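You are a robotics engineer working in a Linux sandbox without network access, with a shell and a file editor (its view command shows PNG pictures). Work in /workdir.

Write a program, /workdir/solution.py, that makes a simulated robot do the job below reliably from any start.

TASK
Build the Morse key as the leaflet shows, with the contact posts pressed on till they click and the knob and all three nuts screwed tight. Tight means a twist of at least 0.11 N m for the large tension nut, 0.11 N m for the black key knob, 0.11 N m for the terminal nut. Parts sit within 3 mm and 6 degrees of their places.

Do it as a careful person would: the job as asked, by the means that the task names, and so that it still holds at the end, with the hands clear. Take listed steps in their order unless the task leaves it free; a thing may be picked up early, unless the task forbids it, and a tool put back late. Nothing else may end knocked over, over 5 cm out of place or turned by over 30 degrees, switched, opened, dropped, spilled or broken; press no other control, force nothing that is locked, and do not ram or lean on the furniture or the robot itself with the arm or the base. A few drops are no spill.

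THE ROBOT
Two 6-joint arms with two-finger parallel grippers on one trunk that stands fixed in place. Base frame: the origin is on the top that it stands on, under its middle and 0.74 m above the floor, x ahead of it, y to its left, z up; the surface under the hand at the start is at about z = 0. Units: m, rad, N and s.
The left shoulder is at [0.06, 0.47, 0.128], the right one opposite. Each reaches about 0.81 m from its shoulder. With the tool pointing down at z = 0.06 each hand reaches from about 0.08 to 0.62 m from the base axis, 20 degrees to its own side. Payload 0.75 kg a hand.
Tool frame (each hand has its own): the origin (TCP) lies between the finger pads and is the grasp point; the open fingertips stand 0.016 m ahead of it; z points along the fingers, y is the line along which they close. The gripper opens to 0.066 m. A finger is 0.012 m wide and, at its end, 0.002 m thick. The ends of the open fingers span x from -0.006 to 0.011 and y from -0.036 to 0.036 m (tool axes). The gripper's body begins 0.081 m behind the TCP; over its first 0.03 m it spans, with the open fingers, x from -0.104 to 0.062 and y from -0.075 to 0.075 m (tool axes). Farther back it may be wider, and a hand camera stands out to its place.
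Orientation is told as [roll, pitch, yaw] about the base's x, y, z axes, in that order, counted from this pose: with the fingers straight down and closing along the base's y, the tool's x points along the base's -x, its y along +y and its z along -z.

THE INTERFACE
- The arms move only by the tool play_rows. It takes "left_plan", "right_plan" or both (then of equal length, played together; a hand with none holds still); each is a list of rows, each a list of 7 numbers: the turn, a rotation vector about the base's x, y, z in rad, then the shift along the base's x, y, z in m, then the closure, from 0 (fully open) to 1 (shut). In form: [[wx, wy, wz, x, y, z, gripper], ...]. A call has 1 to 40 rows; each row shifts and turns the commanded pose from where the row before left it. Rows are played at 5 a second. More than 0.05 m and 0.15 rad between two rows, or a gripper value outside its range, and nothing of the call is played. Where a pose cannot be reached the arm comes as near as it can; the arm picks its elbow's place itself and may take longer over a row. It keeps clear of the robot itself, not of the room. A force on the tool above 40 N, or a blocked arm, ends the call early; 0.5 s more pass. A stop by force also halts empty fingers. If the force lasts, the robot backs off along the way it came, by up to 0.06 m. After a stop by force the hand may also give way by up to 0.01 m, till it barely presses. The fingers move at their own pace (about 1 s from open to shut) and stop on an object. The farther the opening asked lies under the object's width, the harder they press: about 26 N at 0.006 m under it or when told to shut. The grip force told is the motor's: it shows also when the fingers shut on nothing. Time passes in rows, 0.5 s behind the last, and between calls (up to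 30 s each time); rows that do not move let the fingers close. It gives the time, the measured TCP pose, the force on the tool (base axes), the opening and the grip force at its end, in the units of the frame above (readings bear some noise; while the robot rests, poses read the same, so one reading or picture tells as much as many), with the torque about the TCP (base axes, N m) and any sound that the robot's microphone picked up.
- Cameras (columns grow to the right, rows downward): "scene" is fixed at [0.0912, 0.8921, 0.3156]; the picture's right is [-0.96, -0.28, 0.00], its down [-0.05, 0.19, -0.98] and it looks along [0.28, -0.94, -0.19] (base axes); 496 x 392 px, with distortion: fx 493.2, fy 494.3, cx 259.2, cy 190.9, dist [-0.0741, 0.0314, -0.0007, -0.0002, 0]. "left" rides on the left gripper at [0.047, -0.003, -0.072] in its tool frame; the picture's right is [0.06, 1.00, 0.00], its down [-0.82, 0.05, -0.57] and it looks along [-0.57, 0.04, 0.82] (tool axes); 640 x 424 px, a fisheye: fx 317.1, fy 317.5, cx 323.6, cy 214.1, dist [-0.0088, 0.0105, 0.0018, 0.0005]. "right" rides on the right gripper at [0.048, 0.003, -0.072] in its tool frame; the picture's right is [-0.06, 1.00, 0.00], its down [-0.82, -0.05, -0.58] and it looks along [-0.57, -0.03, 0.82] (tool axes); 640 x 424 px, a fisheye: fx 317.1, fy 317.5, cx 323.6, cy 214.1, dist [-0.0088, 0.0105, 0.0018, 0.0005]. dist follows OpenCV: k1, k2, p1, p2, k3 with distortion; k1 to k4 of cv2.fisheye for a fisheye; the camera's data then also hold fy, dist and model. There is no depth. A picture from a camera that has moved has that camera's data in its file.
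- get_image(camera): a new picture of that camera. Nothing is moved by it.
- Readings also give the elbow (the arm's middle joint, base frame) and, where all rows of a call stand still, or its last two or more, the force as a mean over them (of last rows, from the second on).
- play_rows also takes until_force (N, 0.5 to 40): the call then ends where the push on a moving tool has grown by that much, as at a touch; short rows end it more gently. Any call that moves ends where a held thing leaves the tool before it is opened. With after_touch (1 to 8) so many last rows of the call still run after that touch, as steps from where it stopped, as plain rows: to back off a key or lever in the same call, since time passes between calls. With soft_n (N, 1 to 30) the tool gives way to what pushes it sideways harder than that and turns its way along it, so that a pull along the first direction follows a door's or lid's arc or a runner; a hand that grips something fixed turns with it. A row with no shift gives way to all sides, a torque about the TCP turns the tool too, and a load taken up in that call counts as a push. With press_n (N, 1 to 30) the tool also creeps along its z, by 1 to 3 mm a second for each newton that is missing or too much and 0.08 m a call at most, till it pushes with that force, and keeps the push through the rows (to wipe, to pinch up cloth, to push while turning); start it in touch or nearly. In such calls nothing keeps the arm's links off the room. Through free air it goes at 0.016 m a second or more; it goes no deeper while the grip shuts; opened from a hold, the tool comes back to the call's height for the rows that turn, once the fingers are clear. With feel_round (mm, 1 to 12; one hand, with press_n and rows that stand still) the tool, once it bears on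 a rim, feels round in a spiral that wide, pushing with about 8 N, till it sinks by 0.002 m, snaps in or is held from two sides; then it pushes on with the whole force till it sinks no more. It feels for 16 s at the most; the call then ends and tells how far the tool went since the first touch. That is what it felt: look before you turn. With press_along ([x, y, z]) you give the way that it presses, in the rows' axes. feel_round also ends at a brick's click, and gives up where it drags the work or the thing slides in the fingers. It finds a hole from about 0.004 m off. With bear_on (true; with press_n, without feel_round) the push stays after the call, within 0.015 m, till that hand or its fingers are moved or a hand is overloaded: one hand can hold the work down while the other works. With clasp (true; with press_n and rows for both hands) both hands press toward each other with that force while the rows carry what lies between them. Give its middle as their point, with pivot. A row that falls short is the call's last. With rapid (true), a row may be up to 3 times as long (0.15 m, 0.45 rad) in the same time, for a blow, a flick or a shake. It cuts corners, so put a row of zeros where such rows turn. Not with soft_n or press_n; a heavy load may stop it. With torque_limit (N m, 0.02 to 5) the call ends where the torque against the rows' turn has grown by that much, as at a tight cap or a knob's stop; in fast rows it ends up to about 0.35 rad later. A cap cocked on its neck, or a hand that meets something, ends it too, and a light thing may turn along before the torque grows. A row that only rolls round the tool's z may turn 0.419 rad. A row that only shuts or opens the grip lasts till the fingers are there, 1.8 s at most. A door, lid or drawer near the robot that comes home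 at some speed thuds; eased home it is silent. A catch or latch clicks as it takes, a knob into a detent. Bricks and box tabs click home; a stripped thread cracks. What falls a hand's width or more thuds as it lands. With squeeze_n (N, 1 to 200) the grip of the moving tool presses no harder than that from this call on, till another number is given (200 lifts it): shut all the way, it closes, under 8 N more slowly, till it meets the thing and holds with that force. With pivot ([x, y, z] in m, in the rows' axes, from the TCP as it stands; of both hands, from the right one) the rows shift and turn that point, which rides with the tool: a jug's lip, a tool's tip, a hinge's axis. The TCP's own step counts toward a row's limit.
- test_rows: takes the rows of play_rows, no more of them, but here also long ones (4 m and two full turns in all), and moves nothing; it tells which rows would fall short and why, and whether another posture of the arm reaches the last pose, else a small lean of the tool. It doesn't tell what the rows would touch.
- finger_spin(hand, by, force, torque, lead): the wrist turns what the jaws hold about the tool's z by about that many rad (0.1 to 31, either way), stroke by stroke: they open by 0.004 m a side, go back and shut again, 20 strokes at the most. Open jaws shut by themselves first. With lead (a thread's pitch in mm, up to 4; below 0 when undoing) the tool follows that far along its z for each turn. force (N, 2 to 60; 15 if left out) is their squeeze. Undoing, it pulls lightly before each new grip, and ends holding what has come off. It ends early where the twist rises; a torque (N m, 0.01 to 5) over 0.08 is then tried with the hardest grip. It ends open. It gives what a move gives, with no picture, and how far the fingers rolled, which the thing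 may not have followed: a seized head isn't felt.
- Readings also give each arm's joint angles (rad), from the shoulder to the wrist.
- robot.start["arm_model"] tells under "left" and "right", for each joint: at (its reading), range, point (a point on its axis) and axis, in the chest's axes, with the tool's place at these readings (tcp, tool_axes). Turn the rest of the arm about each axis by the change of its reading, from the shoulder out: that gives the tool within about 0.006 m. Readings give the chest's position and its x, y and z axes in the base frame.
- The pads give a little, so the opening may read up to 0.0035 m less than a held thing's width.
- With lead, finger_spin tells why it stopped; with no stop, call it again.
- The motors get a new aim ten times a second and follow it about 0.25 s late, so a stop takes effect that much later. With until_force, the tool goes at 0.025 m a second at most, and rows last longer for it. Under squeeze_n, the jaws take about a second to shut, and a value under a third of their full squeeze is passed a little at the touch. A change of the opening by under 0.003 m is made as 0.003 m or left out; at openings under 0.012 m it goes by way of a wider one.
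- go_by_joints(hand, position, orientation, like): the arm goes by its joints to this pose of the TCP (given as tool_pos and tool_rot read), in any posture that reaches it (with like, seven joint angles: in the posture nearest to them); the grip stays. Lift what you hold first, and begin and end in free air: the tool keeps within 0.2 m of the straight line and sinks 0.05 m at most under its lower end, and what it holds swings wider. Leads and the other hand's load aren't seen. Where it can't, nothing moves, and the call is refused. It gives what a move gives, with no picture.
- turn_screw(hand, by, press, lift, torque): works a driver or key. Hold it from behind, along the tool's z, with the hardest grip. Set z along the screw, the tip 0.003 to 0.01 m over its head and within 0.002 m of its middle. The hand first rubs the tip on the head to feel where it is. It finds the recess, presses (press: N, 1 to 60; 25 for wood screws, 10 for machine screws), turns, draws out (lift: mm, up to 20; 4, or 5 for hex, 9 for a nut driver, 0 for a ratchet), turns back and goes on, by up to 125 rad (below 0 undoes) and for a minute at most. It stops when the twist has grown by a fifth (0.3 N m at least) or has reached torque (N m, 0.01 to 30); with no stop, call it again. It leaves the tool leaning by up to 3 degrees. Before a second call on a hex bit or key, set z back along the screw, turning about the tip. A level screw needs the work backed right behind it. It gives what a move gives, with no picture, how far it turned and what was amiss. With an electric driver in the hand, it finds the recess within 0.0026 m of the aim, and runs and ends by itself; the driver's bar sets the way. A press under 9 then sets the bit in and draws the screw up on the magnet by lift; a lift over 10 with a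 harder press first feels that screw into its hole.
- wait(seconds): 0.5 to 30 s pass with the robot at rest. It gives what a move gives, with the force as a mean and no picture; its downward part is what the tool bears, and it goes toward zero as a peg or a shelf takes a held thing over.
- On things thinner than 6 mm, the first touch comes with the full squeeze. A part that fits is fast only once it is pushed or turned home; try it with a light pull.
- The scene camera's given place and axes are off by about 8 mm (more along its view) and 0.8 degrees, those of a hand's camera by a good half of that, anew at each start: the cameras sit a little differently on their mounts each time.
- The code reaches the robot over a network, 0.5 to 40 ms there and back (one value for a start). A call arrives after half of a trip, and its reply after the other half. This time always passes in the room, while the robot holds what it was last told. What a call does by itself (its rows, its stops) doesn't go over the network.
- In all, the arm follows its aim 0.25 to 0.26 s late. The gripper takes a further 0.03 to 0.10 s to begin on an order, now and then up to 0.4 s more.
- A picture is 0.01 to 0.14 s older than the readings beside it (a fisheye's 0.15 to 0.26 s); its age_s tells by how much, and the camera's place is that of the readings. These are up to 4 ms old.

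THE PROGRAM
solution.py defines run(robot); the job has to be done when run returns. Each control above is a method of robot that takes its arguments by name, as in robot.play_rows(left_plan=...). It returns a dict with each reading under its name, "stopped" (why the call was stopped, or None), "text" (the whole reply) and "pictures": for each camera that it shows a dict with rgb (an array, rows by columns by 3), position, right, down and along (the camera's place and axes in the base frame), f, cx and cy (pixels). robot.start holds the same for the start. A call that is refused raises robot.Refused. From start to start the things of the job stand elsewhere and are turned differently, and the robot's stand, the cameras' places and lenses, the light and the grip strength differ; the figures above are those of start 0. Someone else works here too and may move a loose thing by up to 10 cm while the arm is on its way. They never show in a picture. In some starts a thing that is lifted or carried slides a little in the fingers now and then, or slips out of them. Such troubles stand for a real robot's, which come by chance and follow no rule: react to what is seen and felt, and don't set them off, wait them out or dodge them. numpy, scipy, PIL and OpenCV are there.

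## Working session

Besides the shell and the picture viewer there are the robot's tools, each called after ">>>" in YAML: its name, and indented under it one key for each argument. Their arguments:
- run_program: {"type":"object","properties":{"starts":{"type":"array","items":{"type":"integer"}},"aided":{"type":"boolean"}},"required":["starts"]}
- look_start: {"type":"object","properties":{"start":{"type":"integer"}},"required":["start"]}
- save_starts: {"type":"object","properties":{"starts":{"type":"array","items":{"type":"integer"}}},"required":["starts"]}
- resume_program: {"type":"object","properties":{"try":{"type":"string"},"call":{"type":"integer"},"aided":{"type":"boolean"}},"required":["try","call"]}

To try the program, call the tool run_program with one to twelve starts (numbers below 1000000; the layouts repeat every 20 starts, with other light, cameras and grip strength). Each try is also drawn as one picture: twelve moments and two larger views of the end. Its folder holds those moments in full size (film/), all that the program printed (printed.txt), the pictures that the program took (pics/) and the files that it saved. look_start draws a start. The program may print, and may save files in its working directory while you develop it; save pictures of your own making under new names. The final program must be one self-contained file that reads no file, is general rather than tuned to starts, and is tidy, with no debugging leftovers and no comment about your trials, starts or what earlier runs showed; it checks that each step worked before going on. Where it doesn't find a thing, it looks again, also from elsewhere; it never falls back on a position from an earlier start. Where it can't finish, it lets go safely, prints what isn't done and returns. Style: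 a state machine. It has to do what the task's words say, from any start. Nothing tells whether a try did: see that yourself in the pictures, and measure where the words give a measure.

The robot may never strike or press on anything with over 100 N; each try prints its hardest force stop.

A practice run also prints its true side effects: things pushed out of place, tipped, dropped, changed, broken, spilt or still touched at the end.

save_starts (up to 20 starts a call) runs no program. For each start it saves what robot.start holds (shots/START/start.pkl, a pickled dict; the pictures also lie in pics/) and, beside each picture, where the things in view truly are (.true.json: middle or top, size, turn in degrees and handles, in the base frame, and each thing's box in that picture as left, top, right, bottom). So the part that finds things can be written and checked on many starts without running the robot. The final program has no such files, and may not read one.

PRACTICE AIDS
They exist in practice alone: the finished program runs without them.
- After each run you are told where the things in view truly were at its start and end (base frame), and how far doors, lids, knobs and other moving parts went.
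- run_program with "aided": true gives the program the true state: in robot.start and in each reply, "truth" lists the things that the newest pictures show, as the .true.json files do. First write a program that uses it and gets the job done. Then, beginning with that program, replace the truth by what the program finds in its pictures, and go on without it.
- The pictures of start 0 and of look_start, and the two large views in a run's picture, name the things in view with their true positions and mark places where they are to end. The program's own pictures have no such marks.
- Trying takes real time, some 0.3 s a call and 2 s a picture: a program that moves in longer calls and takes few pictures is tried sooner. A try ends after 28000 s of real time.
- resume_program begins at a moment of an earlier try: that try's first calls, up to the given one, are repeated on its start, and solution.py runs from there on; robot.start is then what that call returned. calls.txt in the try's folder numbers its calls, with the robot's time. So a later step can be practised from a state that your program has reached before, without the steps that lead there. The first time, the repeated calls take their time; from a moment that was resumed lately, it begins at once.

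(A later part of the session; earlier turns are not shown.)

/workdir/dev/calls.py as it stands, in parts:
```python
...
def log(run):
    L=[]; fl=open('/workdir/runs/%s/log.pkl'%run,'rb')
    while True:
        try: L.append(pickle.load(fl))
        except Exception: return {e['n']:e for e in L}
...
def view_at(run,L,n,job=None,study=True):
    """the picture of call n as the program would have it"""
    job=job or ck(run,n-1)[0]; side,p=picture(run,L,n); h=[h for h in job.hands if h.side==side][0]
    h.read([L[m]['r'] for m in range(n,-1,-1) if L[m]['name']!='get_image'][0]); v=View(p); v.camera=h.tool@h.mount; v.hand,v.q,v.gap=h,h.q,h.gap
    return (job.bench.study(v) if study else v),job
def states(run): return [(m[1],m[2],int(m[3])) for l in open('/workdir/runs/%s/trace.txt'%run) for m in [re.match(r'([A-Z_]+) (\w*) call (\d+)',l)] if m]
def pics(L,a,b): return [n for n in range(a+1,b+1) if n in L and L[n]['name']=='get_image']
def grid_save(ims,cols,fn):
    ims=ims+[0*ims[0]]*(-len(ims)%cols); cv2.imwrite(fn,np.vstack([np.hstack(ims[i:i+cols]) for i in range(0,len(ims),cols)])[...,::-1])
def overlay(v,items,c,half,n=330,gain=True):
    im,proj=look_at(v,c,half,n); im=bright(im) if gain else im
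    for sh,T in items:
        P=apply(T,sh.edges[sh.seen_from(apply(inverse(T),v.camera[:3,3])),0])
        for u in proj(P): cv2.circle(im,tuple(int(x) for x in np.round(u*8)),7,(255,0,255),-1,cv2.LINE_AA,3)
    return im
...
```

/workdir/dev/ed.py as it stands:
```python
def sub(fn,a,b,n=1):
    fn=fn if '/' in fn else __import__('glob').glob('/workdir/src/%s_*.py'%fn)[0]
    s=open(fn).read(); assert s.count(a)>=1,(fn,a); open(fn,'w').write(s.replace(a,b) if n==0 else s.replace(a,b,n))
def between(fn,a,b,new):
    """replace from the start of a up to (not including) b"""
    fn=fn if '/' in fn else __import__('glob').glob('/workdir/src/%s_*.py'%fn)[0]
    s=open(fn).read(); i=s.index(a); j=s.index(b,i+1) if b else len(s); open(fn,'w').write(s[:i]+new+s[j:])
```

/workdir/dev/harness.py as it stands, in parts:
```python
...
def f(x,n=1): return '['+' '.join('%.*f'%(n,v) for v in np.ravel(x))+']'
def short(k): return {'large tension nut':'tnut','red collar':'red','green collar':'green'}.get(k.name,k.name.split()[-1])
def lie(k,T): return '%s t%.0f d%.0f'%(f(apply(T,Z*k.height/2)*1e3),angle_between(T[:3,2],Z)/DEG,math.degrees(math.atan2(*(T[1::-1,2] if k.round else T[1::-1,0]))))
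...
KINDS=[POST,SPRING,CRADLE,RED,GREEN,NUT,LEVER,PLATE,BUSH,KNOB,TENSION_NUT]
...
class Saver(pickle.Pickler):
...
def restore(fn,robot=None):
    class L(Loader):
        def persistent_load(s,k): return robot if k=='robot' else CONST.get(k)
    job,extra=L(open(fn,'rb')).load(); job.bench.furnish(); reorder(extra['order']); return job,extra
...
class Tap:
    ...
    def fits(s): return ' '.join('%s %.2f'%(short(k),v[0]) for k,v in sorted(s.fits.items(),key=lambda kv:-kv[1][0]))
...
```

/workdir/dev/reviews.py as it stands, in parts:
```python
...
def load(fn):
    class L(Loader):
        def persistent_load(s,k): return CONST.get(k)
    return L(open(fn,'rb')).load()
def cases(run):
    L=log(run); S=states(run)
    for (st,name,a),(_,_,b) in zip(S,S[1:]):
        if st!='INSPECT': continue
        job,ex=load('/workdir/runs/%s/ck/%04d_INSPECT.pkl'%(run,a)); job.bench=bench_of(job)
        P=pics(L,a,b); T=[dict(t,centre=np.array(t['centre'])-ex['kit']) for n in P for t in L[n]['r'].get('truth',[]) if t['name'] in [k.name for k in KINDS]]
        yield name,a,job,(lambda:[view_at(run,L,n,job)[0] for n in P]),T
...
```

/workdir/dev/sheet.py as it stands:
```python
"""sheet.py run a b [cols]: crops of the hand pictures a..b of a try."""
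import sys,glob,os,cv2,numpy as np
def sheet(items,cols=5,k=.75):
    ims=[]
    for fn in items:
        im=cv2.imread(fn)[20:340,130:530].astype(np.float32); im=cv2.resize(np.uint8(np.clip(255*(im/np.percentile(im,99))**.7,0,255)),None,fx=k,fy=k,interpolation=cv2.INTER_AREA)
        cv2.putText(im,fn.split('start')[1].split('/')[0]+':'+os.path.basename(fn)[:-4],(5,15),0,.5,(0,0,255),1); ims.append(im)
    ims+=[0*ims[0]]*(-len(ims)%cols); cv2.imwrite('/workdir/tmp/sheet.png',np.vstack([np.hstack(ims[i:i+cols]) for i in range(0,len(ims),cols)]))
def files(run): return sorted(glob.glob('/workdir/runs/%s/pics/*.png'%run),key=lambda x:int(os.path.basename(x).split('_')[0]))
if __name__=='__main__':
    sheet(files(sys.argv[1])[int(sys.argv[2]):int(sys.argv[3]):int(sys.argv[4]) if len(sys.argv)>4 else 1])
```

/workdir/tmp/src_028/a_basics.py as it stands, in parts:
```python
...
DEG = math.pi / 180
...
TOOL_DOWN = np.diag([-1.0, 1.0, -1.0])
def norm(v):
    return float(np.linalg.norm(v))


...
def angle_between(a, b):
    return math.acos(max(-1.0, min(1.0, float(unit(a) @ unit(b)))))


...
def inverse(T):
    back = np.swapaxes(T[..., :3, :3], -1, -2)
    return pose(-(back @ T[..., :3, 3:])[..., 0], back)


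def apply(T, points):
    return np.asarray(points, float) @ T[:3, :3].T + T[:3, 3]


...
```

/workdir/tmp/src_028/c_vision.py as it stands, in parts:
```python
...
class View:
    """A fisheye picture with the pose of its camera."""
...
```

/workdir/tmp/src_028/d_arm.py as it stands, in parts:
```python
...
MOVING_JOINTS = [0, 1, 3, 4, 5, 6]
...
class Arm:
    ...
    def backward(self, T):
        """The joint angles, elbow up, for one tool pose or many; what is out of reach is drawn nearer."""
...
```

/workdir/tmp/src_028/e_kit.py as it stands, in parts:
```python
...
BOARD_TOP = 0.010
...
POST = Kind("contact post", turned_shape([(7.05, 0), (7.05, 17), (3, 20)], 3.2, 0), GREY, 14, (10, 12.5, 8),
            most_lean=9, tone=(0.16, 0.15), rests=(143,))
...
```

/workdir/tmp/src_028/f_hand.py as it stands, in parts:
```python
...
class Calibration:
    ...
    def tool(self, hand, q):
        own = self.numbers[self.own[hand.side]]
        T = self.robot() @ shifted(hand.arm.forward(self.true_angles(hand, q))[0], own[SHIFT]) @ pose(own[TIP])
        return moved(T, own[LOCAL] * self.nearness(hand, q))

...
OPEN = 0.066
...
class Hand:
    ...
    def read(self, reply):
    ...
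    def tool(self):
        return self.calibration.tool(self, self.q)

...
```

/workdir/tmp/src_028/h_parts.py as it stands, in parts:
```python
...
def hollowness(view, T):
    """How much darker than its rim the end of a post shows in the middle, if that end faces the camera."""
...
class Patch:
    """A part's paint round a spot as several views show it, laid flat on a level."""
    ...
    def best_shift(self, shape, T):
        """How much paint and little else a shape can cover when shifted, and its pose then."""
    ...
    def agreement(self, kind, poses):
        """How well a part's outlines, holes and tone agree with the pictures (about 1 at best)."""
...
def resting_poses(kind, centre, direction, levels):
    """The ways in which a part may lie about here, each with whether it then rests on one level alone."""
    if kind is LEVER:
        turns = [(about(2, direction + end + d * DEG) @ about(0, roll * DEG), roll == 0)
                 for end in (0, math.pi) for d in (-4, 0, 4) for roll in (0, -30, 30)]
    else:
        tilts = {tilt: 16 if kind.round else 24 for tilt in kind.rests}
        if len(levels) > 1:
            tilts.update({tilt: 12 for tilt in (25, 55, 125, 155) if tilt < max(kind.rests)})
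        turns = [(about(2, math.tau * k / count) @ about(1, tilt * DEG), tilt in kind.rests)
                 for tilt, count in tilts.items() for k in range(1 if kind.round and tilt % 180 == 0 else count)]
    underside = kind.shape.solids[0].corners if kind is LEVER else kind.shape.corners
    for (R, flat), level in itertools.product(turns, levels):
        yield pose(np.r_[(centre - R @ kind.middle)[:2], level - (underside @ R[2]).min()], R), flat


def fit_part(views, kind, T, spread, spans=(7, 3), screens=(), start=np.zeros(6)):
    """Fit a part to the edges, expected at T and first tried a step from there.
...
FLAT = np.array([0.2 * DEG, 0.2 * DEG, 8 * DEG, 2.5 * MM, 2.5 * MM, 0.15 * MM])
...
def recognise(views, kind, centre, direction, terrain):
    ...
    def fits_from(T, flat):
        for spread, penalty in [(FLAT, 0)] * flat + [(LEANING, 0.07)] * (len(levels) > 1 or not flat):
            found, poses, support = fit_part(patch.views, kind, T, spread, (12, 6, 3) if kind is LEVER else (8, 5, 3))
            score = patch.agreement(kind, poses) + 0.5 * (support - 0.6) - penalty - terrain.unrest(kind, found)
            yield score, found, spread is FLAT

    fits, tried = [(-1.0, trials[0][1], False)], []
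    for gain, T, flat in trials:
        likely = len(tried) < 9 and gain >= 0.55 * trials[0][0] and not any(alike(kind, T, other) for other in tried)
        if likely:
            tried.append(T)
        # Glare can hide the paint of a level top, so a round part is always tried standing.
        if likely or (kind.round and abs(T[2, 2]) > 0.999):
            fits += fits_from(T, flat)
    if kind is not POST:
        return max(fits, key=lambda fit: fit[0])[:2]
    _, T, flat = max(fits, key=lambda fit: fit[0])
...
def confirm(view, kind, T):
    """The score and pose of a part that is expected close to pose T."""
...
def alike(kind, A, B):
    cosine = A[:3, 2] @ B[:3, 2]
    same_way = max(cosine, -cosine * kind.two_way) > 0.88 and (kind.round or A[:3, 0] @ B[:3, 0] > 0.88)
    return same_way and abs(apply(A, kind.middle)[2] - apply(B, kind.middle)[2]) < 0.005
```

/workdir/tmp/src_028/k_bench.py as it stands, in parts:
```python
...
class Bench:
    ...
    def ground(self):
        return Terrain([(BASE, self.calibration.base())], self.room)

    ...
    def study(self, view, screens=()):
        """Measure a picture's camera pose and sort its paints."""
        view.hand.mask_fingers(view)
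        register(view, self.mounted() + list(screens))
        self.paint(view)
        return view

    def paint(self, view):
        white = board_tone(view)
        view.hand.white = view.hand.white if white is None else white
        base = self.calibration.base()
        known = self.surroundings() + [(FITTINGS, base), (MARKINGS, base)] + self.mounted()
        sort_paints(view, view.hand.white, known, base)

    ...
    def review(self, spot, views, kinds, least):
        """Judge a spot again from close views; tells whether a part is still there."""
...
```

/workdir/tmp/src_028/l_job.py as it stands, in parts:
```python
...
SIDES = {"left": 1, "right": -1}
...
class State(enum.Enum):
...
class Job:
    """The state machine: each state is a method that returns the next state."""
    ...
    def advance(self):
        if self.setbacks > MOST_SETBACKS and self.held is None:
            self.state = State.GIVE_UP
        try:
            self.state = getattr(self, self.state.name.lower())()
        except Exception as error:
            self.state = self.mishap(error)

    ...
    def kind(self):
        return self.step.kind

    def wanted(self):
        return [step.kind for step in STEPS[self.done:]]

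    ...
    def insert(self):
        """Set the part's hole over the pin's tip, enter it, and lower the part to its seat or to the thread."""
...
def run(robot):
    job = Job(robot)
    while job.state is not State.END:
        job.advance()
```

View /workdir/tmp/sheet.png

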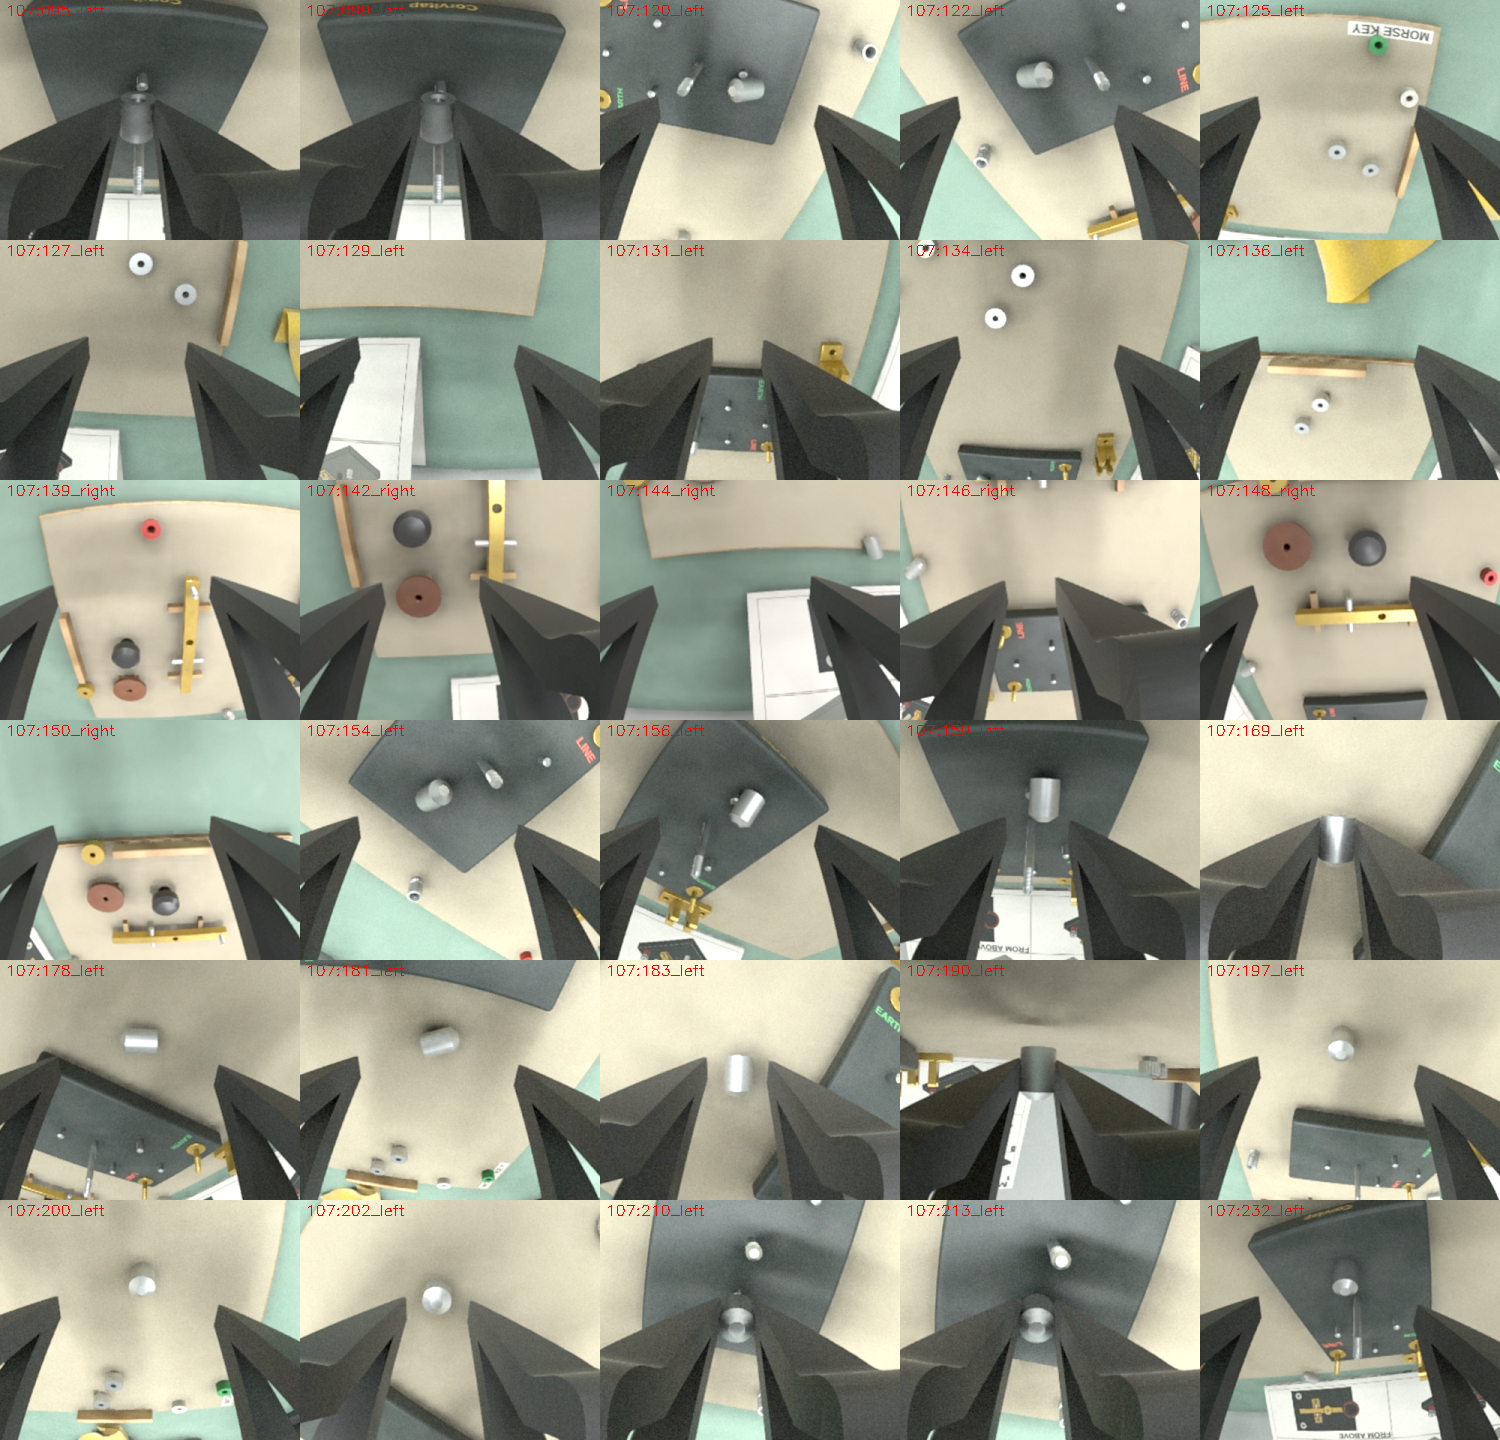

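```bash
cd /workdir; python - <<'E'
import sys; sys.path.insert(0,'dev')
from sheet import *
sheet(files('028_start107')[14:26],4,1.0)
import json
for fn in files('028_start107')[14:26]:
    j=json.load(open(fn[:-3]+'json')); print(os.path.basename(fn),np.round(j['position'],3),np.round(j['along'],2))
E
```

```text
031_right.png [ 0.367 -0.084  0.226] [ 0.06  0.56 -0.83]
034_right.png [ 0.368 -0.206  0.224] [ 0.05  0.55 -0.83]
036_right.png [ 0.369 -0.323  0.226] [ 0.04  0.55 -0.84]
040_left.png [0.465 0.14  0.132] [-0.41  0.63 -0.67]
043_left.png [0.368 0.253 0.13 ] [ 0.56 -0.44 -0.7 ]
045_left.png [0.385 0.229 0.138] [ 0.47 -0.28 -0.83]
053_left.png [0.288 0.033 0.142] [ 0.55  0.03 -0.84]
057_left.png [0.28  0.029 0.131] [ 0.6   0.05 -0.8 ]
074_left.png [0.26  0.029 0.12 ] [ 0.8   0.05 -0.6 ]
078_left.png [0.257 0.031 0.11 ] [ 0.83  0.05 -0.56]
095_left.png [0.257 0.028 0.113] [ 0.83  0.07 -0.55]
099_left.png [0.257 0.028 0.111] [ 0.82  0.06 -0.57]
```

View /workdir/tmp/sheet.png

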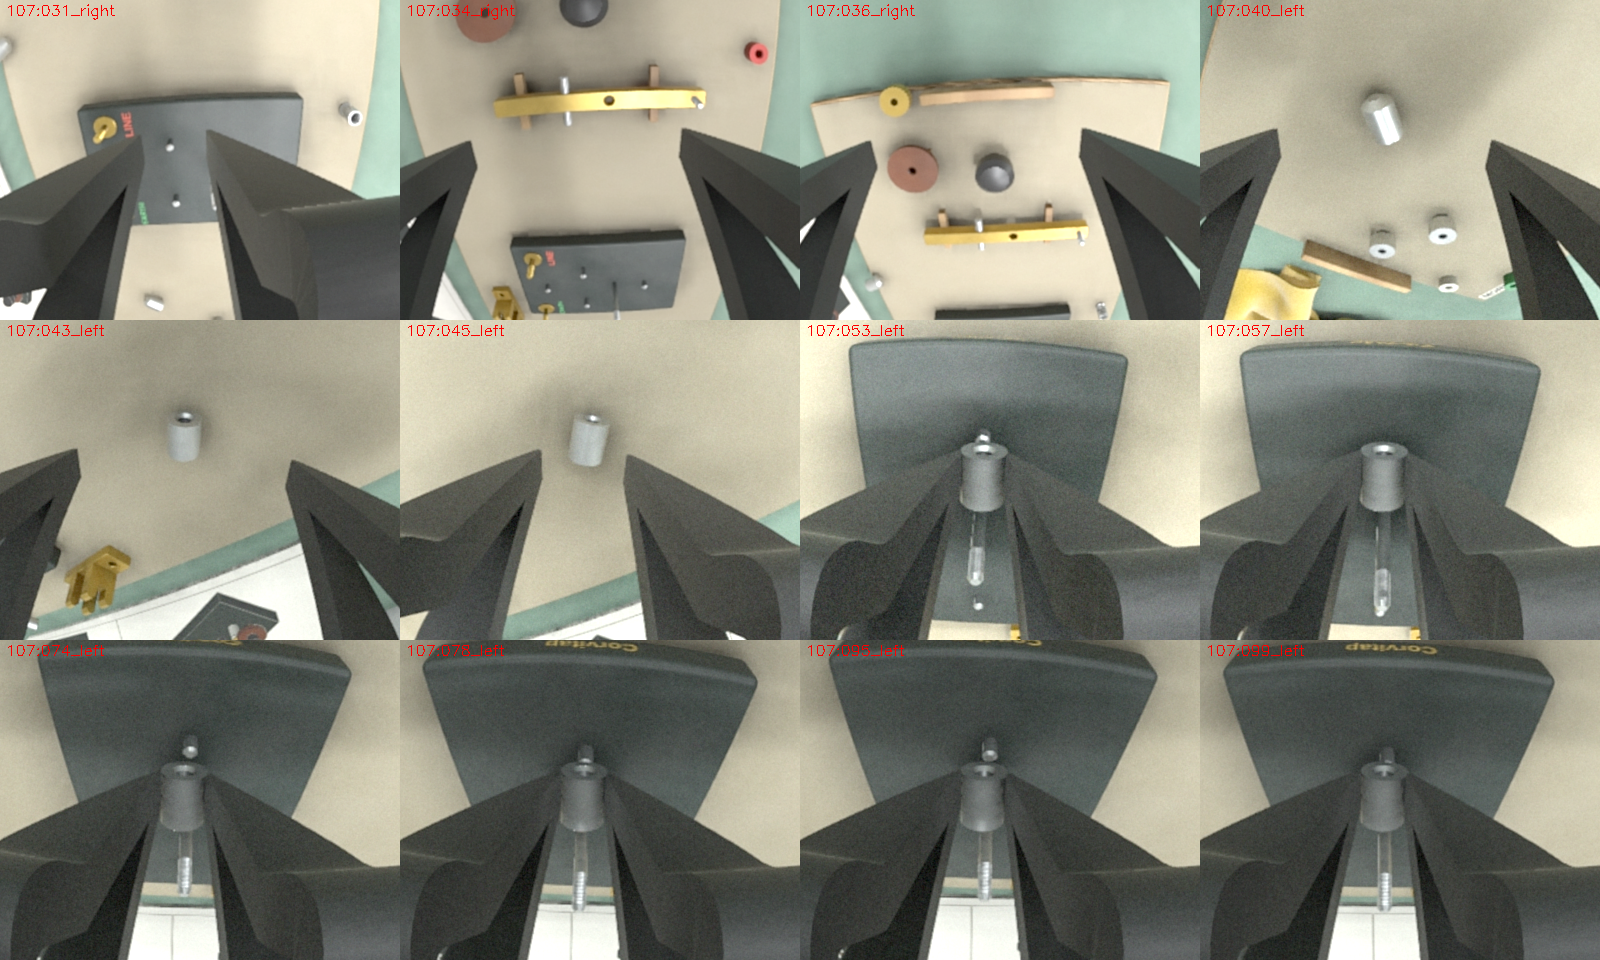

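>>> save_starts:
  starts: [107]

```text
shots/107: start.pkl, pics/000_scene.true.json, pics/000_right.true.json, pics/000_left.true.json
```

```bash
cd /workdir; cat runs/028_start107/pics/040_left.json; ls runs/028_start107/pics | head -8; cat dev/lib.py
```

```text
{"position": [0.4654, 0.1395, 0.1318], "right": [-0.8432, -0.5376, 0.0096], "down": [-0.3521, 0.5657, 0.7456], "along": [-0.4063, 0.6254, -0.6662], "f": 317.1, "cx": 323.6, "cy": 214.1, "fy": 317.5, "dist": [-0.0088, 0.0105, 0.0018, 0.0005], "model": "fisheye", "age_s": 0.191}000_left.json
000_left.png
000_right.json
000_right.png
000_scene.json
000_scene.png
003_left.json
003_left.png
"""Loads all src modules into one namespace (as the built solution has them)."""
import glob,os
os.environ.setdefault('OPENBLAS_NUM_THREADS','1')
for _f in sorted(glob.glob('/workdir/src/*.py')):
    exec(compile(open(_f).read(),_f,'exec'),globals())
import os
np.set_printoptions(precision=2,suppress=True,linewidth=200)
def draw(view,items,scale=2,crop=None,rot=False):
    """items: (shape, pose in camera frame[, colour])"""
    im=cv2.resize(view.rgb,None,fx=scale,fy=scale,interpolation=cv2.INTER_CUBIC)
    for it in items:
        sh,L=it[:2]; col=it[2] if len(it)>2 else (255,0,255)
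        idx=sh.seen_from(inverse(L)[:3,3]); uv=view.pixels(apply(L,sh.edges[idx,0]))
        for u in uv[view.shows(uv)]:
            cv2.circle(im,tuple(np.round(((u+0.5)*scale-0.5)*8).astype(int)),7,col,-1,cv2.LINE_AA,3)
    if crop is not None:
        c,w=crop; im=cv2.getRectSubPix(im,(int(2*w*scale),)*2,tuple(float(x) for x in (np.array(c)+0.5)*scale))
    return im[::-1,::-1].copy() if rot else im
def look_at(view,c,half,n,up=Z,T=None):
    """pinhole crop centred on world point c; half-width in m at that point"""
    T=view.camera if T is None else T
    d=unit(c-T[:3,3]); r=unit(np.cross(d,up+1e-3*T[:3,1])); dn=np.cross(d,r)
    u,w=np.meshgrid(np.linspace(-half,half,n),np.linspace(-half,half,n))
    pts=c+u[...,None]*r+w[...,None]*dn
    im=cv2.remap(view.rgb,view.pixels(apply(inverse(T),pts)).astype(np.float32),None,cv2.INTER_CUBIC)
    def proj(P):
        q=P-T[:3,3]; s=norm(c-T[:3,3])/(q@d)
        return np.stack([q@r*s,q@dn*s],-1)/half*(n-1)/2+(n-1)/2
    return im,proj
def bright(im): return np.clip((im/255.)**.8*290,0,255).astype(np.uint8)
```

```bash
cd /workdir; cat > dev/blind.py <<'E'
"""Replays the pictures of a try that has no log (poses from the pictures' camera data)."""
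import sys,json; sys.path.insert(0,'/workdir/dev')
from calls import *
from sheet import files
class Blind:
    class Refused(Exception): pass
    def __init__(s,run):
        s.start=pickle.load(open('/workdir/shots/%s/start.pkl'%run.split('start')[1],'rb')); s.F=[x for x in files(run) if not os.path.basename(x).startswith('000')]
        s.r=dict(s.start); s.hands={k:Hand(None if 0 else s,k,None) for k in SIDES}
    def cam(s,fn): return dict(json.load(open(fn[:-3]+'json')),rgb=cv2.imread(fn)[...,::-1].copy())
    def at(s,side,fn,gap):
        h=s.hands[side]; T=View(s.cam(fn)).told@inverse(h.mount); q=h.arm.backward(T); a=np.zeros(7); a[MOVING_JOINTS]=q*h.arm.signs
        s.r.update({side+'_tool_pos':T[:3,3],side+'_tool_rot':Rotation.from_matrix(T[:3,:3]@TOOL_DOWN.T).as_euler('xyz'),side+'_joint angles':a,side+'_finger_gap':gap})
        return dict(s.r,stopped=None,text='')
    def play_rows(s,**kw):
        (k,rows),=kw.items(); side=k[:-5]; return s.at(side,[x for x in s.F if side in os.path.basename(x)][0],OPEN*(1-rows[-1][6]))
    def get_image(s,camera):
        fn=s.F.pop(0); assert camera in fn,fn; return dict(pictures={camera:s.cam(fn)},text='')
    def view(s,job,n,gap=OPEN):
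        fn=[x for x in s.F if int(os.path.basename(x).split('_')[0])==n][0]; side=fn.split('_')[-1][:-4]; h=[h for h in job.hands if h.side==side][0]
        h.read(s.at(side,fn,gap)); v=View(s.cam(fn)); v.camera=h.tool@h.mount; v.hand,v.q,v.gap=h,h.q,h.gap; return job.bench.study(v)
def blind(run):
    R=Blind(run); job=Job(R)
    while job.state is not State.CHOOSE: job.advance()
    return R,job
E
cat > tmp/b1.py <<'E'
import sys; sys.path.insert(0,'/workdir/dev')
from blind import *
R,job=blind('028_start107'); job.advance(); spot=job.spot; print(job.state,lie(POST,spot.pose),{short(k):round(v[0],2) for k,v in spot.fits.items()})
vs=[R.view(job,n) for n in (40,43)]; B=job.bench; g=B.ground(); c=spot.centre
ims=[]
patch=Patch(vs,POST,c); tr=[]
for T,flat in resting_poses(POST,c,0,[BOARD_TOP]):
    gain,T=patch.best_shift(POST.shape,T); found,poses,sup=fit_part(vs,POST,T,FLAT,(8,5,3)); ag=patch.agreement(POST,poses)
    tr.append((ag+.5*(sup-.6),found,poses)); print('%.0f'%gain,lie(POST,T),'->',lie(POST,found),'sup %.2f ag %.2f score %.2f'%(sup,ag,tr[-1][0]),f([hollowness(v,found) for v in vs],2))
tr.sort(key=lambda t:-t[0])
for t in tr[:3]:
    for v,P in zip(vs,t[2]): ims.append(overlay(v,[(POST.shape,P)],c,0.025,260))
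for k in range(2): ims.append(cv2.resize(np.uint8(np.dstack([patch.paint[k]*255,patch.clear[k]*80,0*patch.clear[k]])),(260,260)))
grid_save(ims,4,'tmp/rev.png')
print(B.review(spot,vs,set(job.wanted()),.5),lie(spot.kind,spot.pose),{short(k):round(v[0],2) for k,v in spot.fits.items()})
v=R.view(job,45,.025); s,T=confirm(v,POST,spot.fits[POST][1]); print(s,lie(POST,T))
E
python tmp/b1.py
```

```text
State.INSPECT [55.4 173.8 17.0] t90 d-41 {'post': np.float64(0.85), 'nut': np.float64(0.58), 'bush': np.float64(0.39), 'spring': np.float64(0.76)}
1253 [54.2 175.6 20.0] t0 d0 -> [54.9 175.6 20.0] t0 d-157 sup 0.32 ag 0.81 score 0.67 [0.00 0.00]
1128 [55.4 175.6 17.1] t90 d0 -> [56.2 176.2 17.1] t90 d2 sup 0.27 ag 0.67 score 0.51 [0.00 -0.07]
939 [55.4 175.6 17.1] t90 d23 -> [56.1 175.5 17.1] t90 d16 sup 0.28 ag 0.65 score 0.50 [0.00 0.00]
774 [54.8 176.2 17.1] t90 d45 -> [55.1 176.0 17.1] t90 d50 sup 0.33 ag 0.56 score 0.43 [0.00 0.00]
738 [55.4 176.2 17.1] t90 d68 -> [56.1 176.1 17.0] t90 d75 sup 0.26 ag 0.51 score 0.34 [-0.14 0.00]
853 [54.2 176.2 17.1] t90 d90 -> [54.7 175.0 17.1] t90 d90 sup 0.30 ag 0.57 score 0.42 [0.05 0.00]
1086 [53.6 176.8 17.1] t90 d112 -> [54.1 176.5 17.1] t90 d122 sup 0.34 ag 0.75 score 0.62 [-0.16 0.00]
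1338 [53.6 176.2 17.1] t90 d135 -> [53.7 176.2 17.1] t90 d139 sup 0.51 ag 0.81 score 0.77 [-0.23 0.00]
1348 [53.0 175.6 17.1] t90 d158 -> [52.9 175.0 17.1] t90 d160 sup 0.33 ag 0.73 score 0.60 [-0.25 0.00]
1116 [53.0 175.0 17.1] t90 d180 -> [53.6 176.0 17.1] t90 d-179 sup 0.34 ag 0.73 score 0.59 [0.00 0.00]
937 [53.0 174.4 17.1] t90 d-158 -> [53.0 174.5 17.1] t90 d-163 sup 0.26 ag 0.66 score 0.50 [0.00 0.00]
807 [52.4 173.8 17.1] t90 d-135 -> [53.2 173.7 17.1] t90 d-129 sup 0.28 ag 0.56 score 0.40 [0.00 0.00]
736 [53.6 173.2 17.1] t90 d-113 -> [55.1 173.4 17.0] t90 d-106 sup 0.28 ag 0.55 score 0.39 [0.00 0.00]
845 [54.2 173.8 17.1] t90 d-90 -> [54.8 173.5 17.1] t90 d-96 sup 0.26 ag 0.58 score 0.41 [0.00 0.00]
1074 [55.4 173.8 17.1] t90 d-67 -> [56.4 174.8 17.1] t90 d-54 sup 0.39 ag 0.73 score 0.62 [0.00 0.23]
1334 [55.4 174.4 17.1] t90 d-45 -> [56.0 174.2 17.0] t90 d-41 sup 0.61 ag 0.93 score 0.93 [0.00 0.63]
1351 [55.4 175.0 17.1] t90 d-23 -> [55.9 174.2 17.1] t90 d-28 sup 0.32 ag 0.83 score 0.69 [0.00 0.23]
1014 [53.6 176.8 20.0] t180 d0 -> [55.1 176.1 19.9] t180 d-4 sup 0.33 ag 0.64 score 0.50 [0.07 -0.12]
1078 [56.0 175.0 19.8] t143 d0 -> [56.4 174.4 19.9] t143 d-9 sup 0.32 ag 0.52 score 0.38 [-0.16 0.04]
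1016 [56.0 174.4 19.8] t143 d23 -> [55.8 173.5 19.8] t143 d22 sup 0.30 ag 0.53 score 0.38 [-0.37 0.09]
1033 [56.0 175.0 19.8] t143 d45 -> [56.7 174.2 19.9] t143 d44 sup 0.28 ag 0.54 score 0.38 [-0.48 0.03]
1229 [55.4 176.2 19.8] t143 d68 -> [56.4 175.4 19.9] t143 d72 sup 0.29 ag 0.62 score 0.46 [-0.52 0.03]
1215 [54.2 176.2 19.8] t143 d90 -> [54.0 176.1 19.9] t143 d98 sup 0.34 ag 0.67 score 0.54 [-0.44 0.03]
1160 [53.6 176.2 19.8] t143 d112 -> [54.0 176.1 19.9] t143 d100 sup 0.35 ag 0.67 score 0.54 [-0.41 0.03]
1118 [53.0 176.2 19.8] t143 d135 -> [53.0 177.0 19.9] t143 d140 sup 0.34 ag 0.72 score 0.59 [0.02 0.00]
1064 [53.0 176.2 19.8] t143 d158 -> [52.6 175.7 19.9] t143 d151 sup 0.36 ag 0.61 score 0.49 [0.02 0.00]
1002 [53.0 176.2 19.8] t143 d180 -> [53.6 175.6 19.9] t143 d-179 sup 0.28 ag 0.56 score 0.40 [0.06 -0.18]
1007 [52.4 175.6 19.8] t143 d-158 -> [51.9 175.4 19.8] t143 d-157 sup 0.26 ag 0.54 score 0.37 [0.05 -0.09]
1113 [51.8 175.0 19.8] t143 d-135 -> [51.3 174.7 19.8] t143 d-135 sup 0.27 ag 0.61 score 0.44 [0.05 -0.07]
1078 [52.4 173.8 19.8] t143 d-113 -> [52.0 173.8 19.9] t143 d-111 sup 0.25 ag 0.59 score 0.41 [0.03 -0.08]
1122 [53.6 173.2 19.8] t143 d-90 -> [53.8 173.3 19.8] t143 d-98 sup 0.30 ag 0.64 score 0.50 [0.04 -0.07]
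1168 [54.2 173.8 19.8] t143 d-67 -> [56.0 172.6 19.8] t143 d-64 sup 0.35 ag 0.65 score 0.52 [0.00 -0.09]
1134 [55.4 174.4 19.8] t143 d-45 -> [56.6 173.2 19.8] t143 d-45 sup 0.36 ag 0.66 score 0.54 [0.00 -0.08]
1059 [55.4 174.4 19.8] t143 d-23 -> [57.2 175.1 19.9] t143 d-29 sup 0.36 ag 0.60 score 0.47 [0.09 -0.09]
True [55.5 173.9 17.1] t90 d-33 {'post': np.float64(0.78), 'nut': np.float64(0.65), 'spring': np.float64(0.6)}
0.8226078962309711 [56.8 175.0 17.0] t90 d-40
```

```bash
cd /workdir; ls dev; ls runs | cut -c1-3 | uniq -c | tail -14 | tr '\n' ' '; cat > dev/mkcases.py <<'E'
"""mkcases.py run...: stores every close inspection with its truth."""
import sys; sys.path.insert(0,'/workdir/dev')
from calls import *
os.makedirs('/workdir/tmp/cases',exist_ok=True)
for run in sys.argv[1:]:
    L=log(run); S=states(run); k=0
    for (st,name,a),(_,_,b) in zip(S,S[1:]):
        if st!='INSPECT': continue
        try:
            fn=glob.glob('/workdir/runs/%s/ck/%04d_INSPECT.pkl'%(run,a))[0]; job,ex=restore(fn); P=pics(L,a,b)
            if len(P)!=2: continue
            vs=[view_at(run,L,n,job)[0] for n in P]
        except Exception as e: print(run,a,repr(e)); continue
        TR=[dict(t,centre=np.array(t['centre'])-ex['kit']) for n in P for t in L[n]['r'].get('truth',[]) if t['name'] in [k.name for k in KINDS]]
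        if not TR: continue
        t=min(TR,key=lambda t:norm((t['centre']-job.spot.centre)[:2]))
        if norm((t['centre']-job.spot.centre)[:2])>0.015: continue
        Saver(open('/workdir/tmp/cases/%s_%04d_%s_t%03d.pkl'%(run,a,short([k for k in KINDS if k.name==t['name']][0]),t['tilt']),'wb')).dump((job,dict(ex,views=vs,truth=t))); k+=1
    print(run,k,flush=True)
E
(python dev/mkcases.py $(ls runs | grep ^027) > tmp/r1.txt 2>&1 & python dev/mkcases.py $(ls runs | grep ^024) > tmp/r2.txt 2>&1; wait); tail -n 14 tmp/r1.txt tmp/r2.txt | cut -c1-150; ls tmp/cases | sed 's/.*_[0-9]*_\([a-z]*_t...\).*/\1/' | sort | uniq -c | tr '\n' ' '
```

```text
__pycache__
blind.py
build.py
bundle.py
cal.py
calls.py
command.py
devlib.py
digest.py
ed.py
ends.py
exp.py
flips.py
harness.py
heldz.py
inserts.py
joints.py
kin0.py
kinfit.py
lib.py
mock.py
moves.py
names.py
percept.py
plans.py
plot.py
replay.py
reviews.py
screws.py
seg.sh
sheet.py
show.py
sn.py
stiff.py
stub.py
swings.py
tight.py
track.py
view.py
views.py
why.py
      1 015       1 016       1 017       1 018      12 019       3 020      12 021       2 022      12 023      12 024       1 025       1 026      12 027      12 028 ==> tmp/r1.txt <==
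027_start41 17
027_start45 18
027_start52 17
027_start53 15
027_start54 13
027_start57 15
027_start58 17
027_start59 14
027_start60 14
027_start67 14
027_start68 16
027_start70 14

==> tmp/r2.txt <==
024_start33 17
024_start34 13
024_start35 19
024_start36 13
024_start37 11
024_start38 15
024_start39 17
024_start40 30
024_start46 17
024_start47 13
024_start48 15
024_start50 15
     22 bush_t000       1 bush_t090       7 bush_t180      27 cradle_t000      23 green_t000       2 green_t090      22 knob_t000       1 knob_t090      21 lever_t000       2 lever_t008       1 lever_t010       1 lever_t011      46 nut_t000       8 nut_t090       3 nut_t180      24 plate_t000      10 post_t000      26 post_t090      39 post_t091       1 post_t143       2 post_t180      19 red_t000       7 red_t090       1 red_t180      22 spring_t000       1 spring_t001       5 spring_t090       1 spring_t180      23 tnut_t000       1 tnut_t039       1 tnut_t040       6 tnut_t090       3 tnut_t180 
```

```bash
cd /workdir; (python dev/mkcases.py $(ls runs | grep ^023) > tmp/r1.txt 2>&1 & python dev/mkcases.py $(ls runs | grep ^021) > tmp/r2.txt 2>&1; wait); tail -qn 3 tmp/r1.txt tmp/r2.txt | cut -c1-150; ls tmp/cases | wc -l
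cat > dev/bench.py <<'E'
"""bench.py tag part [pattern]: recognises the stored inspections with the true kind; saves scores and errors."""
import sys; sys.path.insert(0,'/workdir/dev')
from calls import *
tag,part=sys.argv[1],int(sys.argv[2]); out={}
fs=[x for x in sorted(glob.glob('/workdir/tmp/cases/*.pkl')) if re.search(sys.argv[3] if len(sys.argv)>3 else '.',x)][part::2]
for fn in fs:
    job,ex=restore(fn); t=ex['truth']; kind=[k for k in KINDS if k.name==t['name']][0]; B=job.bench; spot=job.spot
    for v in ex['views']: v.hand=[h for h in job.hands if h.side==v.hand.side][0]
    t0=time.process_time(); ok=B.review(spot,ex['views'],{kind},0.0); dt=time.process_time()-t0
    if not ok: out[os.path.basename(fn)]=(0,99,99,dt,''); continue
    s,T=spot.fits[kind]; tl=angle_between(T[:3,2],Z)/DEG; tt=t['tilt']
    if kind.two_way: tl,tt=min(tl,180-tl),min(tt,180-tt)
    out[os.path.basename(fn)]=(s,abs(tl-tt),norm((apply(T,Z*kind.height/2)-t['centre']))*1e3,dt,lie(kind,T))
pickle.dump(out,open('/workdir/tmp/bench_%s_%d.pkl'%(tag,part),'wb'))
E
cat > dev/cmp.py <<'E'
import sys,pickle,numpy as np
R={t:{**pickle.load(open('/workdir/tmp/bench_%s_0.pkl'%t,'rb')),**pickle.load(open('/workdir/tmp/bench_%s_1.pkl'%t,'rb'))} for t in sys.argv[1:]}
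K=sorted(set.intersection(*[set(r) for r in R.values()])); best={k:max(r[k][0] for r in R.values()) for k in K}
for t,r in R.items():
    reg=np.array([best[k]-r[k][0] for k in K]); print(t,len(K),'wrong',sum(r[k][1]>12 for k in K),'regret>.03/.1:',(reg>.03).sum(),(reg>.1).sum(),'score<.7',sum(r[k][0]<.7 for k in K),'cpu %.2f'%np.mean([r[k][3] for k in K]))
for k in K:
    if any(r[k][1]>12 or best[k]-r[k][0]>.08 or r[k][0]<.65 for r in R.values()): print(k[:-4],' | '.join('%.2f e%d %s'%(r[k][0],r[k][2],r[k][4].split('] ')[-1])+(' WRONG' if r[k][1]>12 else '') for r in R.values()))
E
time (python dev/bench.py a 0 & python dev/bench.py a 1; wait); python dev/cmp.py a
```

```text
023_start30 15
023_start31 17
023_start32 15
021_start8 546 AttributeError("'Bench' object has no attribute 'hands'")
021_start8 575 AttributeError("'Bench' object has no attribute 'hands'")
021_start8 0
561
a 561 wrong 8 regret>.03/.1: 0 0 score<.7 14 cpu 0.45
023_start21_0321_post_t090 0.61 e0 t90 d-19
024_start38_0252_spring_t090 0.63 e0 t90 d-2
024_start40_0785_tnut_t180 0.66 e5 t90 d-68 WRONG
024_start40_1123_bush_t180 0.66 e6 t90 d107 WRONG
024_start40_1134_bush_t180 0.67 e5 t90 d152 WRONG
024_start40_1153_bush_t180 0.62 e6 t90 d91 WRONG
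024_start40_1167_bush_t180 0.74 e5 t90 d57 WRONG
024_start40_1210_bush_t180 0.54 e1 t0 d-91
024_start40_1221_spring_t001 0.45 e10 t90 d161 WRONG
024_start40_1251_tnut_t000 0.00 e99  WRONG
024_start40_1262_bush_t180 0.56 e7 t90 d111 WRONG
024_start46_0487_nut_t090 0.52 e1 t90 d-162
real	2m25.698s
user	4m24.531s
sys	0m4.013s
```

```bash
cd /workdir; cat > tmp/e3.py <<'E'
import sys; sys.path.insert(0,'/workdir/dev')
from ed import *
between('h','''    if kind is not POST:
        return max(fits''','''def confirm(''','''    fits = sorted(fits, key=lambda fit: -fit[0])[:3]
    ends = [np.eye(4), kind.end_for_end] if kind is POST else [np.eye(4)]
    fits += [fit for (_, T, flat), end in itertools.product(fits, ends) for fit in fits_from(T @ end, flat)]
    hollow = lambda T: np.clip(max(hollowness(view, T) for view in patch.views), 0, 1) if kind is POST else 0
    return max(fits, key=lambda fit: fit[0] + 0.2 * hollow(fit[1]))[:2]


''')
E
python tmp/e3.py; time (python dev/bench.py b 0 & python dev/bench.py b 1; wait); python tmp/b1.py | tail -2
```

```text
True [56.1 174.0 17.1] t90 d-19 {'post': np.float64(0.66), 'nut': np.float64(0.65), 'spring': np.float64(0.61)}
0.6957061928796442 [56.7 174.8 17.1] t90 d-19
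real	2m35.753s
user	4m44.454s
sys	0m3.822s
```

```bash
cd /workdir; cat > tmp/e4.py <<'E'
import sys; sys.path.insert(0,'/workdir/dev')
from ed import *
sub('h','-cosine * kind.two_way) > 0.88','-cosine * kind.two_way) > 0.95')
sub('h','len(tried) < 9','len(tried) < 13')
E
python tmp/e4.py; time (python dev/bench.py c 0 & python dev/bench.py c 1; wait); python tmp/b1.py | tail -2; python dev/cmp.py a b c
```

```text
True [56.0 174.2 17.0] t90 d-41 {'post': np.float64(0.93), 'nut': np.float64(0.65), 'spring': np.float64(0.62)}
0.8224507616350378 [56.8 175.0 17.0] t90 d-40
a 561 wrong 8 regret>.03/.1: 10 8 score<.7 14 cpu 0.45
b 561 wrong 8 regret>.03/.1: 6 5 score<.7 13 cpu 0.49
c 561 wrong 8 regret>.03/.1: 0 0 score<.7 9 cpu 0.59
023_start21_0321_post_t090 0.61 e0 t90 d-19 | 0.69 e0 t90 d-25 | 0.85 e0 t90 d-45
023_start21_0345_post_t090 0.85 e4 t90 d118 | 0.74 e1 t90 d-50 | 0.94 e2 t90 d-61
023_start32_0189_cradle_t000 0.80 e3 t0 d-81 | 1.12 e0 t0 d93 | 1.12 e0 t0 d93
024_start38_0252_spring_t090 0.63 e0 t90 d-2 | 0.63 e0 t90 d-2 | 0.63 e0 t90 d-2
024_start38_0411_nut_t090 0.69 e0 t90 d-30 | 0.69 e0 t90 d-29 | 0.95 e1 t90 d-30
024_start40_0785_tnut_t180 0.66 e5 t90 d-68 WRONG | 0.66 e5 t90 d-68 WRONG | 0.66 e5 t90 d-68 WRONG
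024_start40_1123_bush_t180 0.66 e6 t90 d107 WRONG | 0.66 e6 t90 d107 WRONG | 0.66 e6 t90 d107 WRONG
024_start40_1134_bush_t180 0.67 e5 t90 d152 WRONG | 0.68 e6 t90 d149 WRONG | 0.68 e6 t90 d149 WRONG
024_start40_1153_bush_t180 0.62 e6 t90 d91 WRONG | 0.62 e6 t90 d91 WRONG | 0.63 e5 t90 d158 WRONG
024_start40_1167_bush_t180 0.74 e5 t90 d57 WRONG | 0.75 e5 t90 d57 WRONG | 0.75 e5 t90 d57 WRONG
024_start40_1210_bush_t180 0.54 e1 t0 d-91 | 0.54 e1 t0 d-91 | 0.54 e1 t0 d-91
024_start40_1221_spring_t001 0.45 e10 t90 d161 WRONG | 0.45 e10 t90 d161 WRONG | 0.46 e8 t90 d133 WRONG
024_start40_1251_tnut_t000 0.00 e99  WRONG | 0.00 e99  WRONG | 0.00 e99  WRONG
024_start40_1262_bush_t180 0.56 e7 t90 d111 WRONG | 0.56 e7 t90 d111 WRONG | 0.57 e7 t90 d135 WRONG
024_start46_0487_nut_t090 0.52 e1 t90 d-162 | 0.70 e0 t90 d-178 | 0.73 e0 t90 d-180
024_start48_0072_post_t090 0.72 e2 t90 d108 | 0.72 e2 t90 d108 | 0.89 e0 t90 d93
027_start53_0030_post_t091 0.70 e1 t90 d-71 | 0.74 e1 t90 d-70 | 0.91 e0 t90 d-57
027_start60_0652_lever_t008 0.81 e1 t5 d72 | 0.95 e0 t7 d75 | 0.95 e0 t7 d75
027_start67_0030_post_t091 0.72 e0 t90 d-32 | 0.90 e1 t90 d-41 | 0.90 e1 t90 d-41
real	3m6.500s
user	5m41.876s
sys	0m4.524s
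```

```bash
cd /workdir; cp src/h_parts.py tmp/h_c.py; cat > tmp/e5.py <<'E'
import sys; sys.path.insert(0,'/workdir/dev')
from ed import *
sub('h','-cosine * kind.two_way) > 0.95','-cosine * kind.two_way) > 0.99')
sub('h','len(tried) < 13','len(tried) < 30')
sub('h','16 if kind.round else 24','32 if kind.round else 24')
E
python tmp/e5.py; time (python dev/bench.py d 0 '_t(0[1-9]|1)' & python dev/bench.py d 1 '_t(0[1-9]|1)'; wait); python dev/cmp.py c d; cp tmp/h_c.py src/h_parts.py
cat > tmp/b2.py <<'E'
import sys; sys.path.insert(0,'/workdir/dev')
from calls import *
ims=[]
for nm in ['024_start40_0785','024_start40_1123','024_start40_1221','024_start40_1251']:
    job,ex=restore(glob.glob('tmp/cases/%s*'%nm)[0]); t=ex['truth']; print(nm,job.kind.name,t['name'],t['centre'],t['tilt'],job.bench.stray and job.bench.stray.name,f(job.spot.centre*1e3))
    for v in ex['views']: ims.append(overlay(v,[],t['centre'],0.04,260))
grid_save(ims,4,'tmp/rev.png')
E
python tmp/b2.py
```

```text
c 190 wrong 6 regret>.03/.1: 3 0 score<.7 7 cpu 0.64
d 190 wrong 6 regret>.03/.1: 0 0 score<.7 6 cpu 1.02
024_start38_0252_spring_t090 0.63 e0 t90 d-2 | 0.63 e0 t90 d-2
024_start40_0785_tnut_t180 0.66 e5 t90 d-68 WRONG | 0.66 e5 t90 d-68 WRONG
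024_start40_1123_bush_t180 0.66 e6 t90 d107 WRONG | 0.66 e6 t90 d98 WRONG
024_start40_1134_bush_t180 0.68 e6 t90 d149 WRONG | 0.73 e7 t90 d134 WRONG
024_start40_1153_bush_t180 0.63 e5 t90 d158 WRONG | 0.63 e5 t90 d158 WRONG
024_start40_1167_bush_t180 0.75 e5 t90 d57 WRONG | 0.75 e4 t90 d75 WRONG
024_start40_1210_bush_t180 0.54 e1 t0 d-91 | 0.54 e1 t0 d-91
024_start40_1262_bush_t180 0.57 e7 t90 d135 WRONG | 0.57 e7 t90 d135 WRONG
024_start40_0785 large tension nut large tension nut [-0.01 -0.04  0.04] 180 large tension nut [-11.6 -37.6 34.9]
024_start40_1123 black key knob white bush [-0.01 -0.01  0.03] 180 black key knob [-3.7 -9.4 41.0]
024_start40_1221 black key knob coil spring [-0.05 -0.02  0.04] 1 black key knob [-46.3 -30.7 42.1]
024_start40_1251 black key knob large tension nut [-0.04 -0.02  0.07] 0 black key knob [-42.7 -28.7 41.1]
real	1m45.615s
user	3m17.705s
sys	0m1.464s
```

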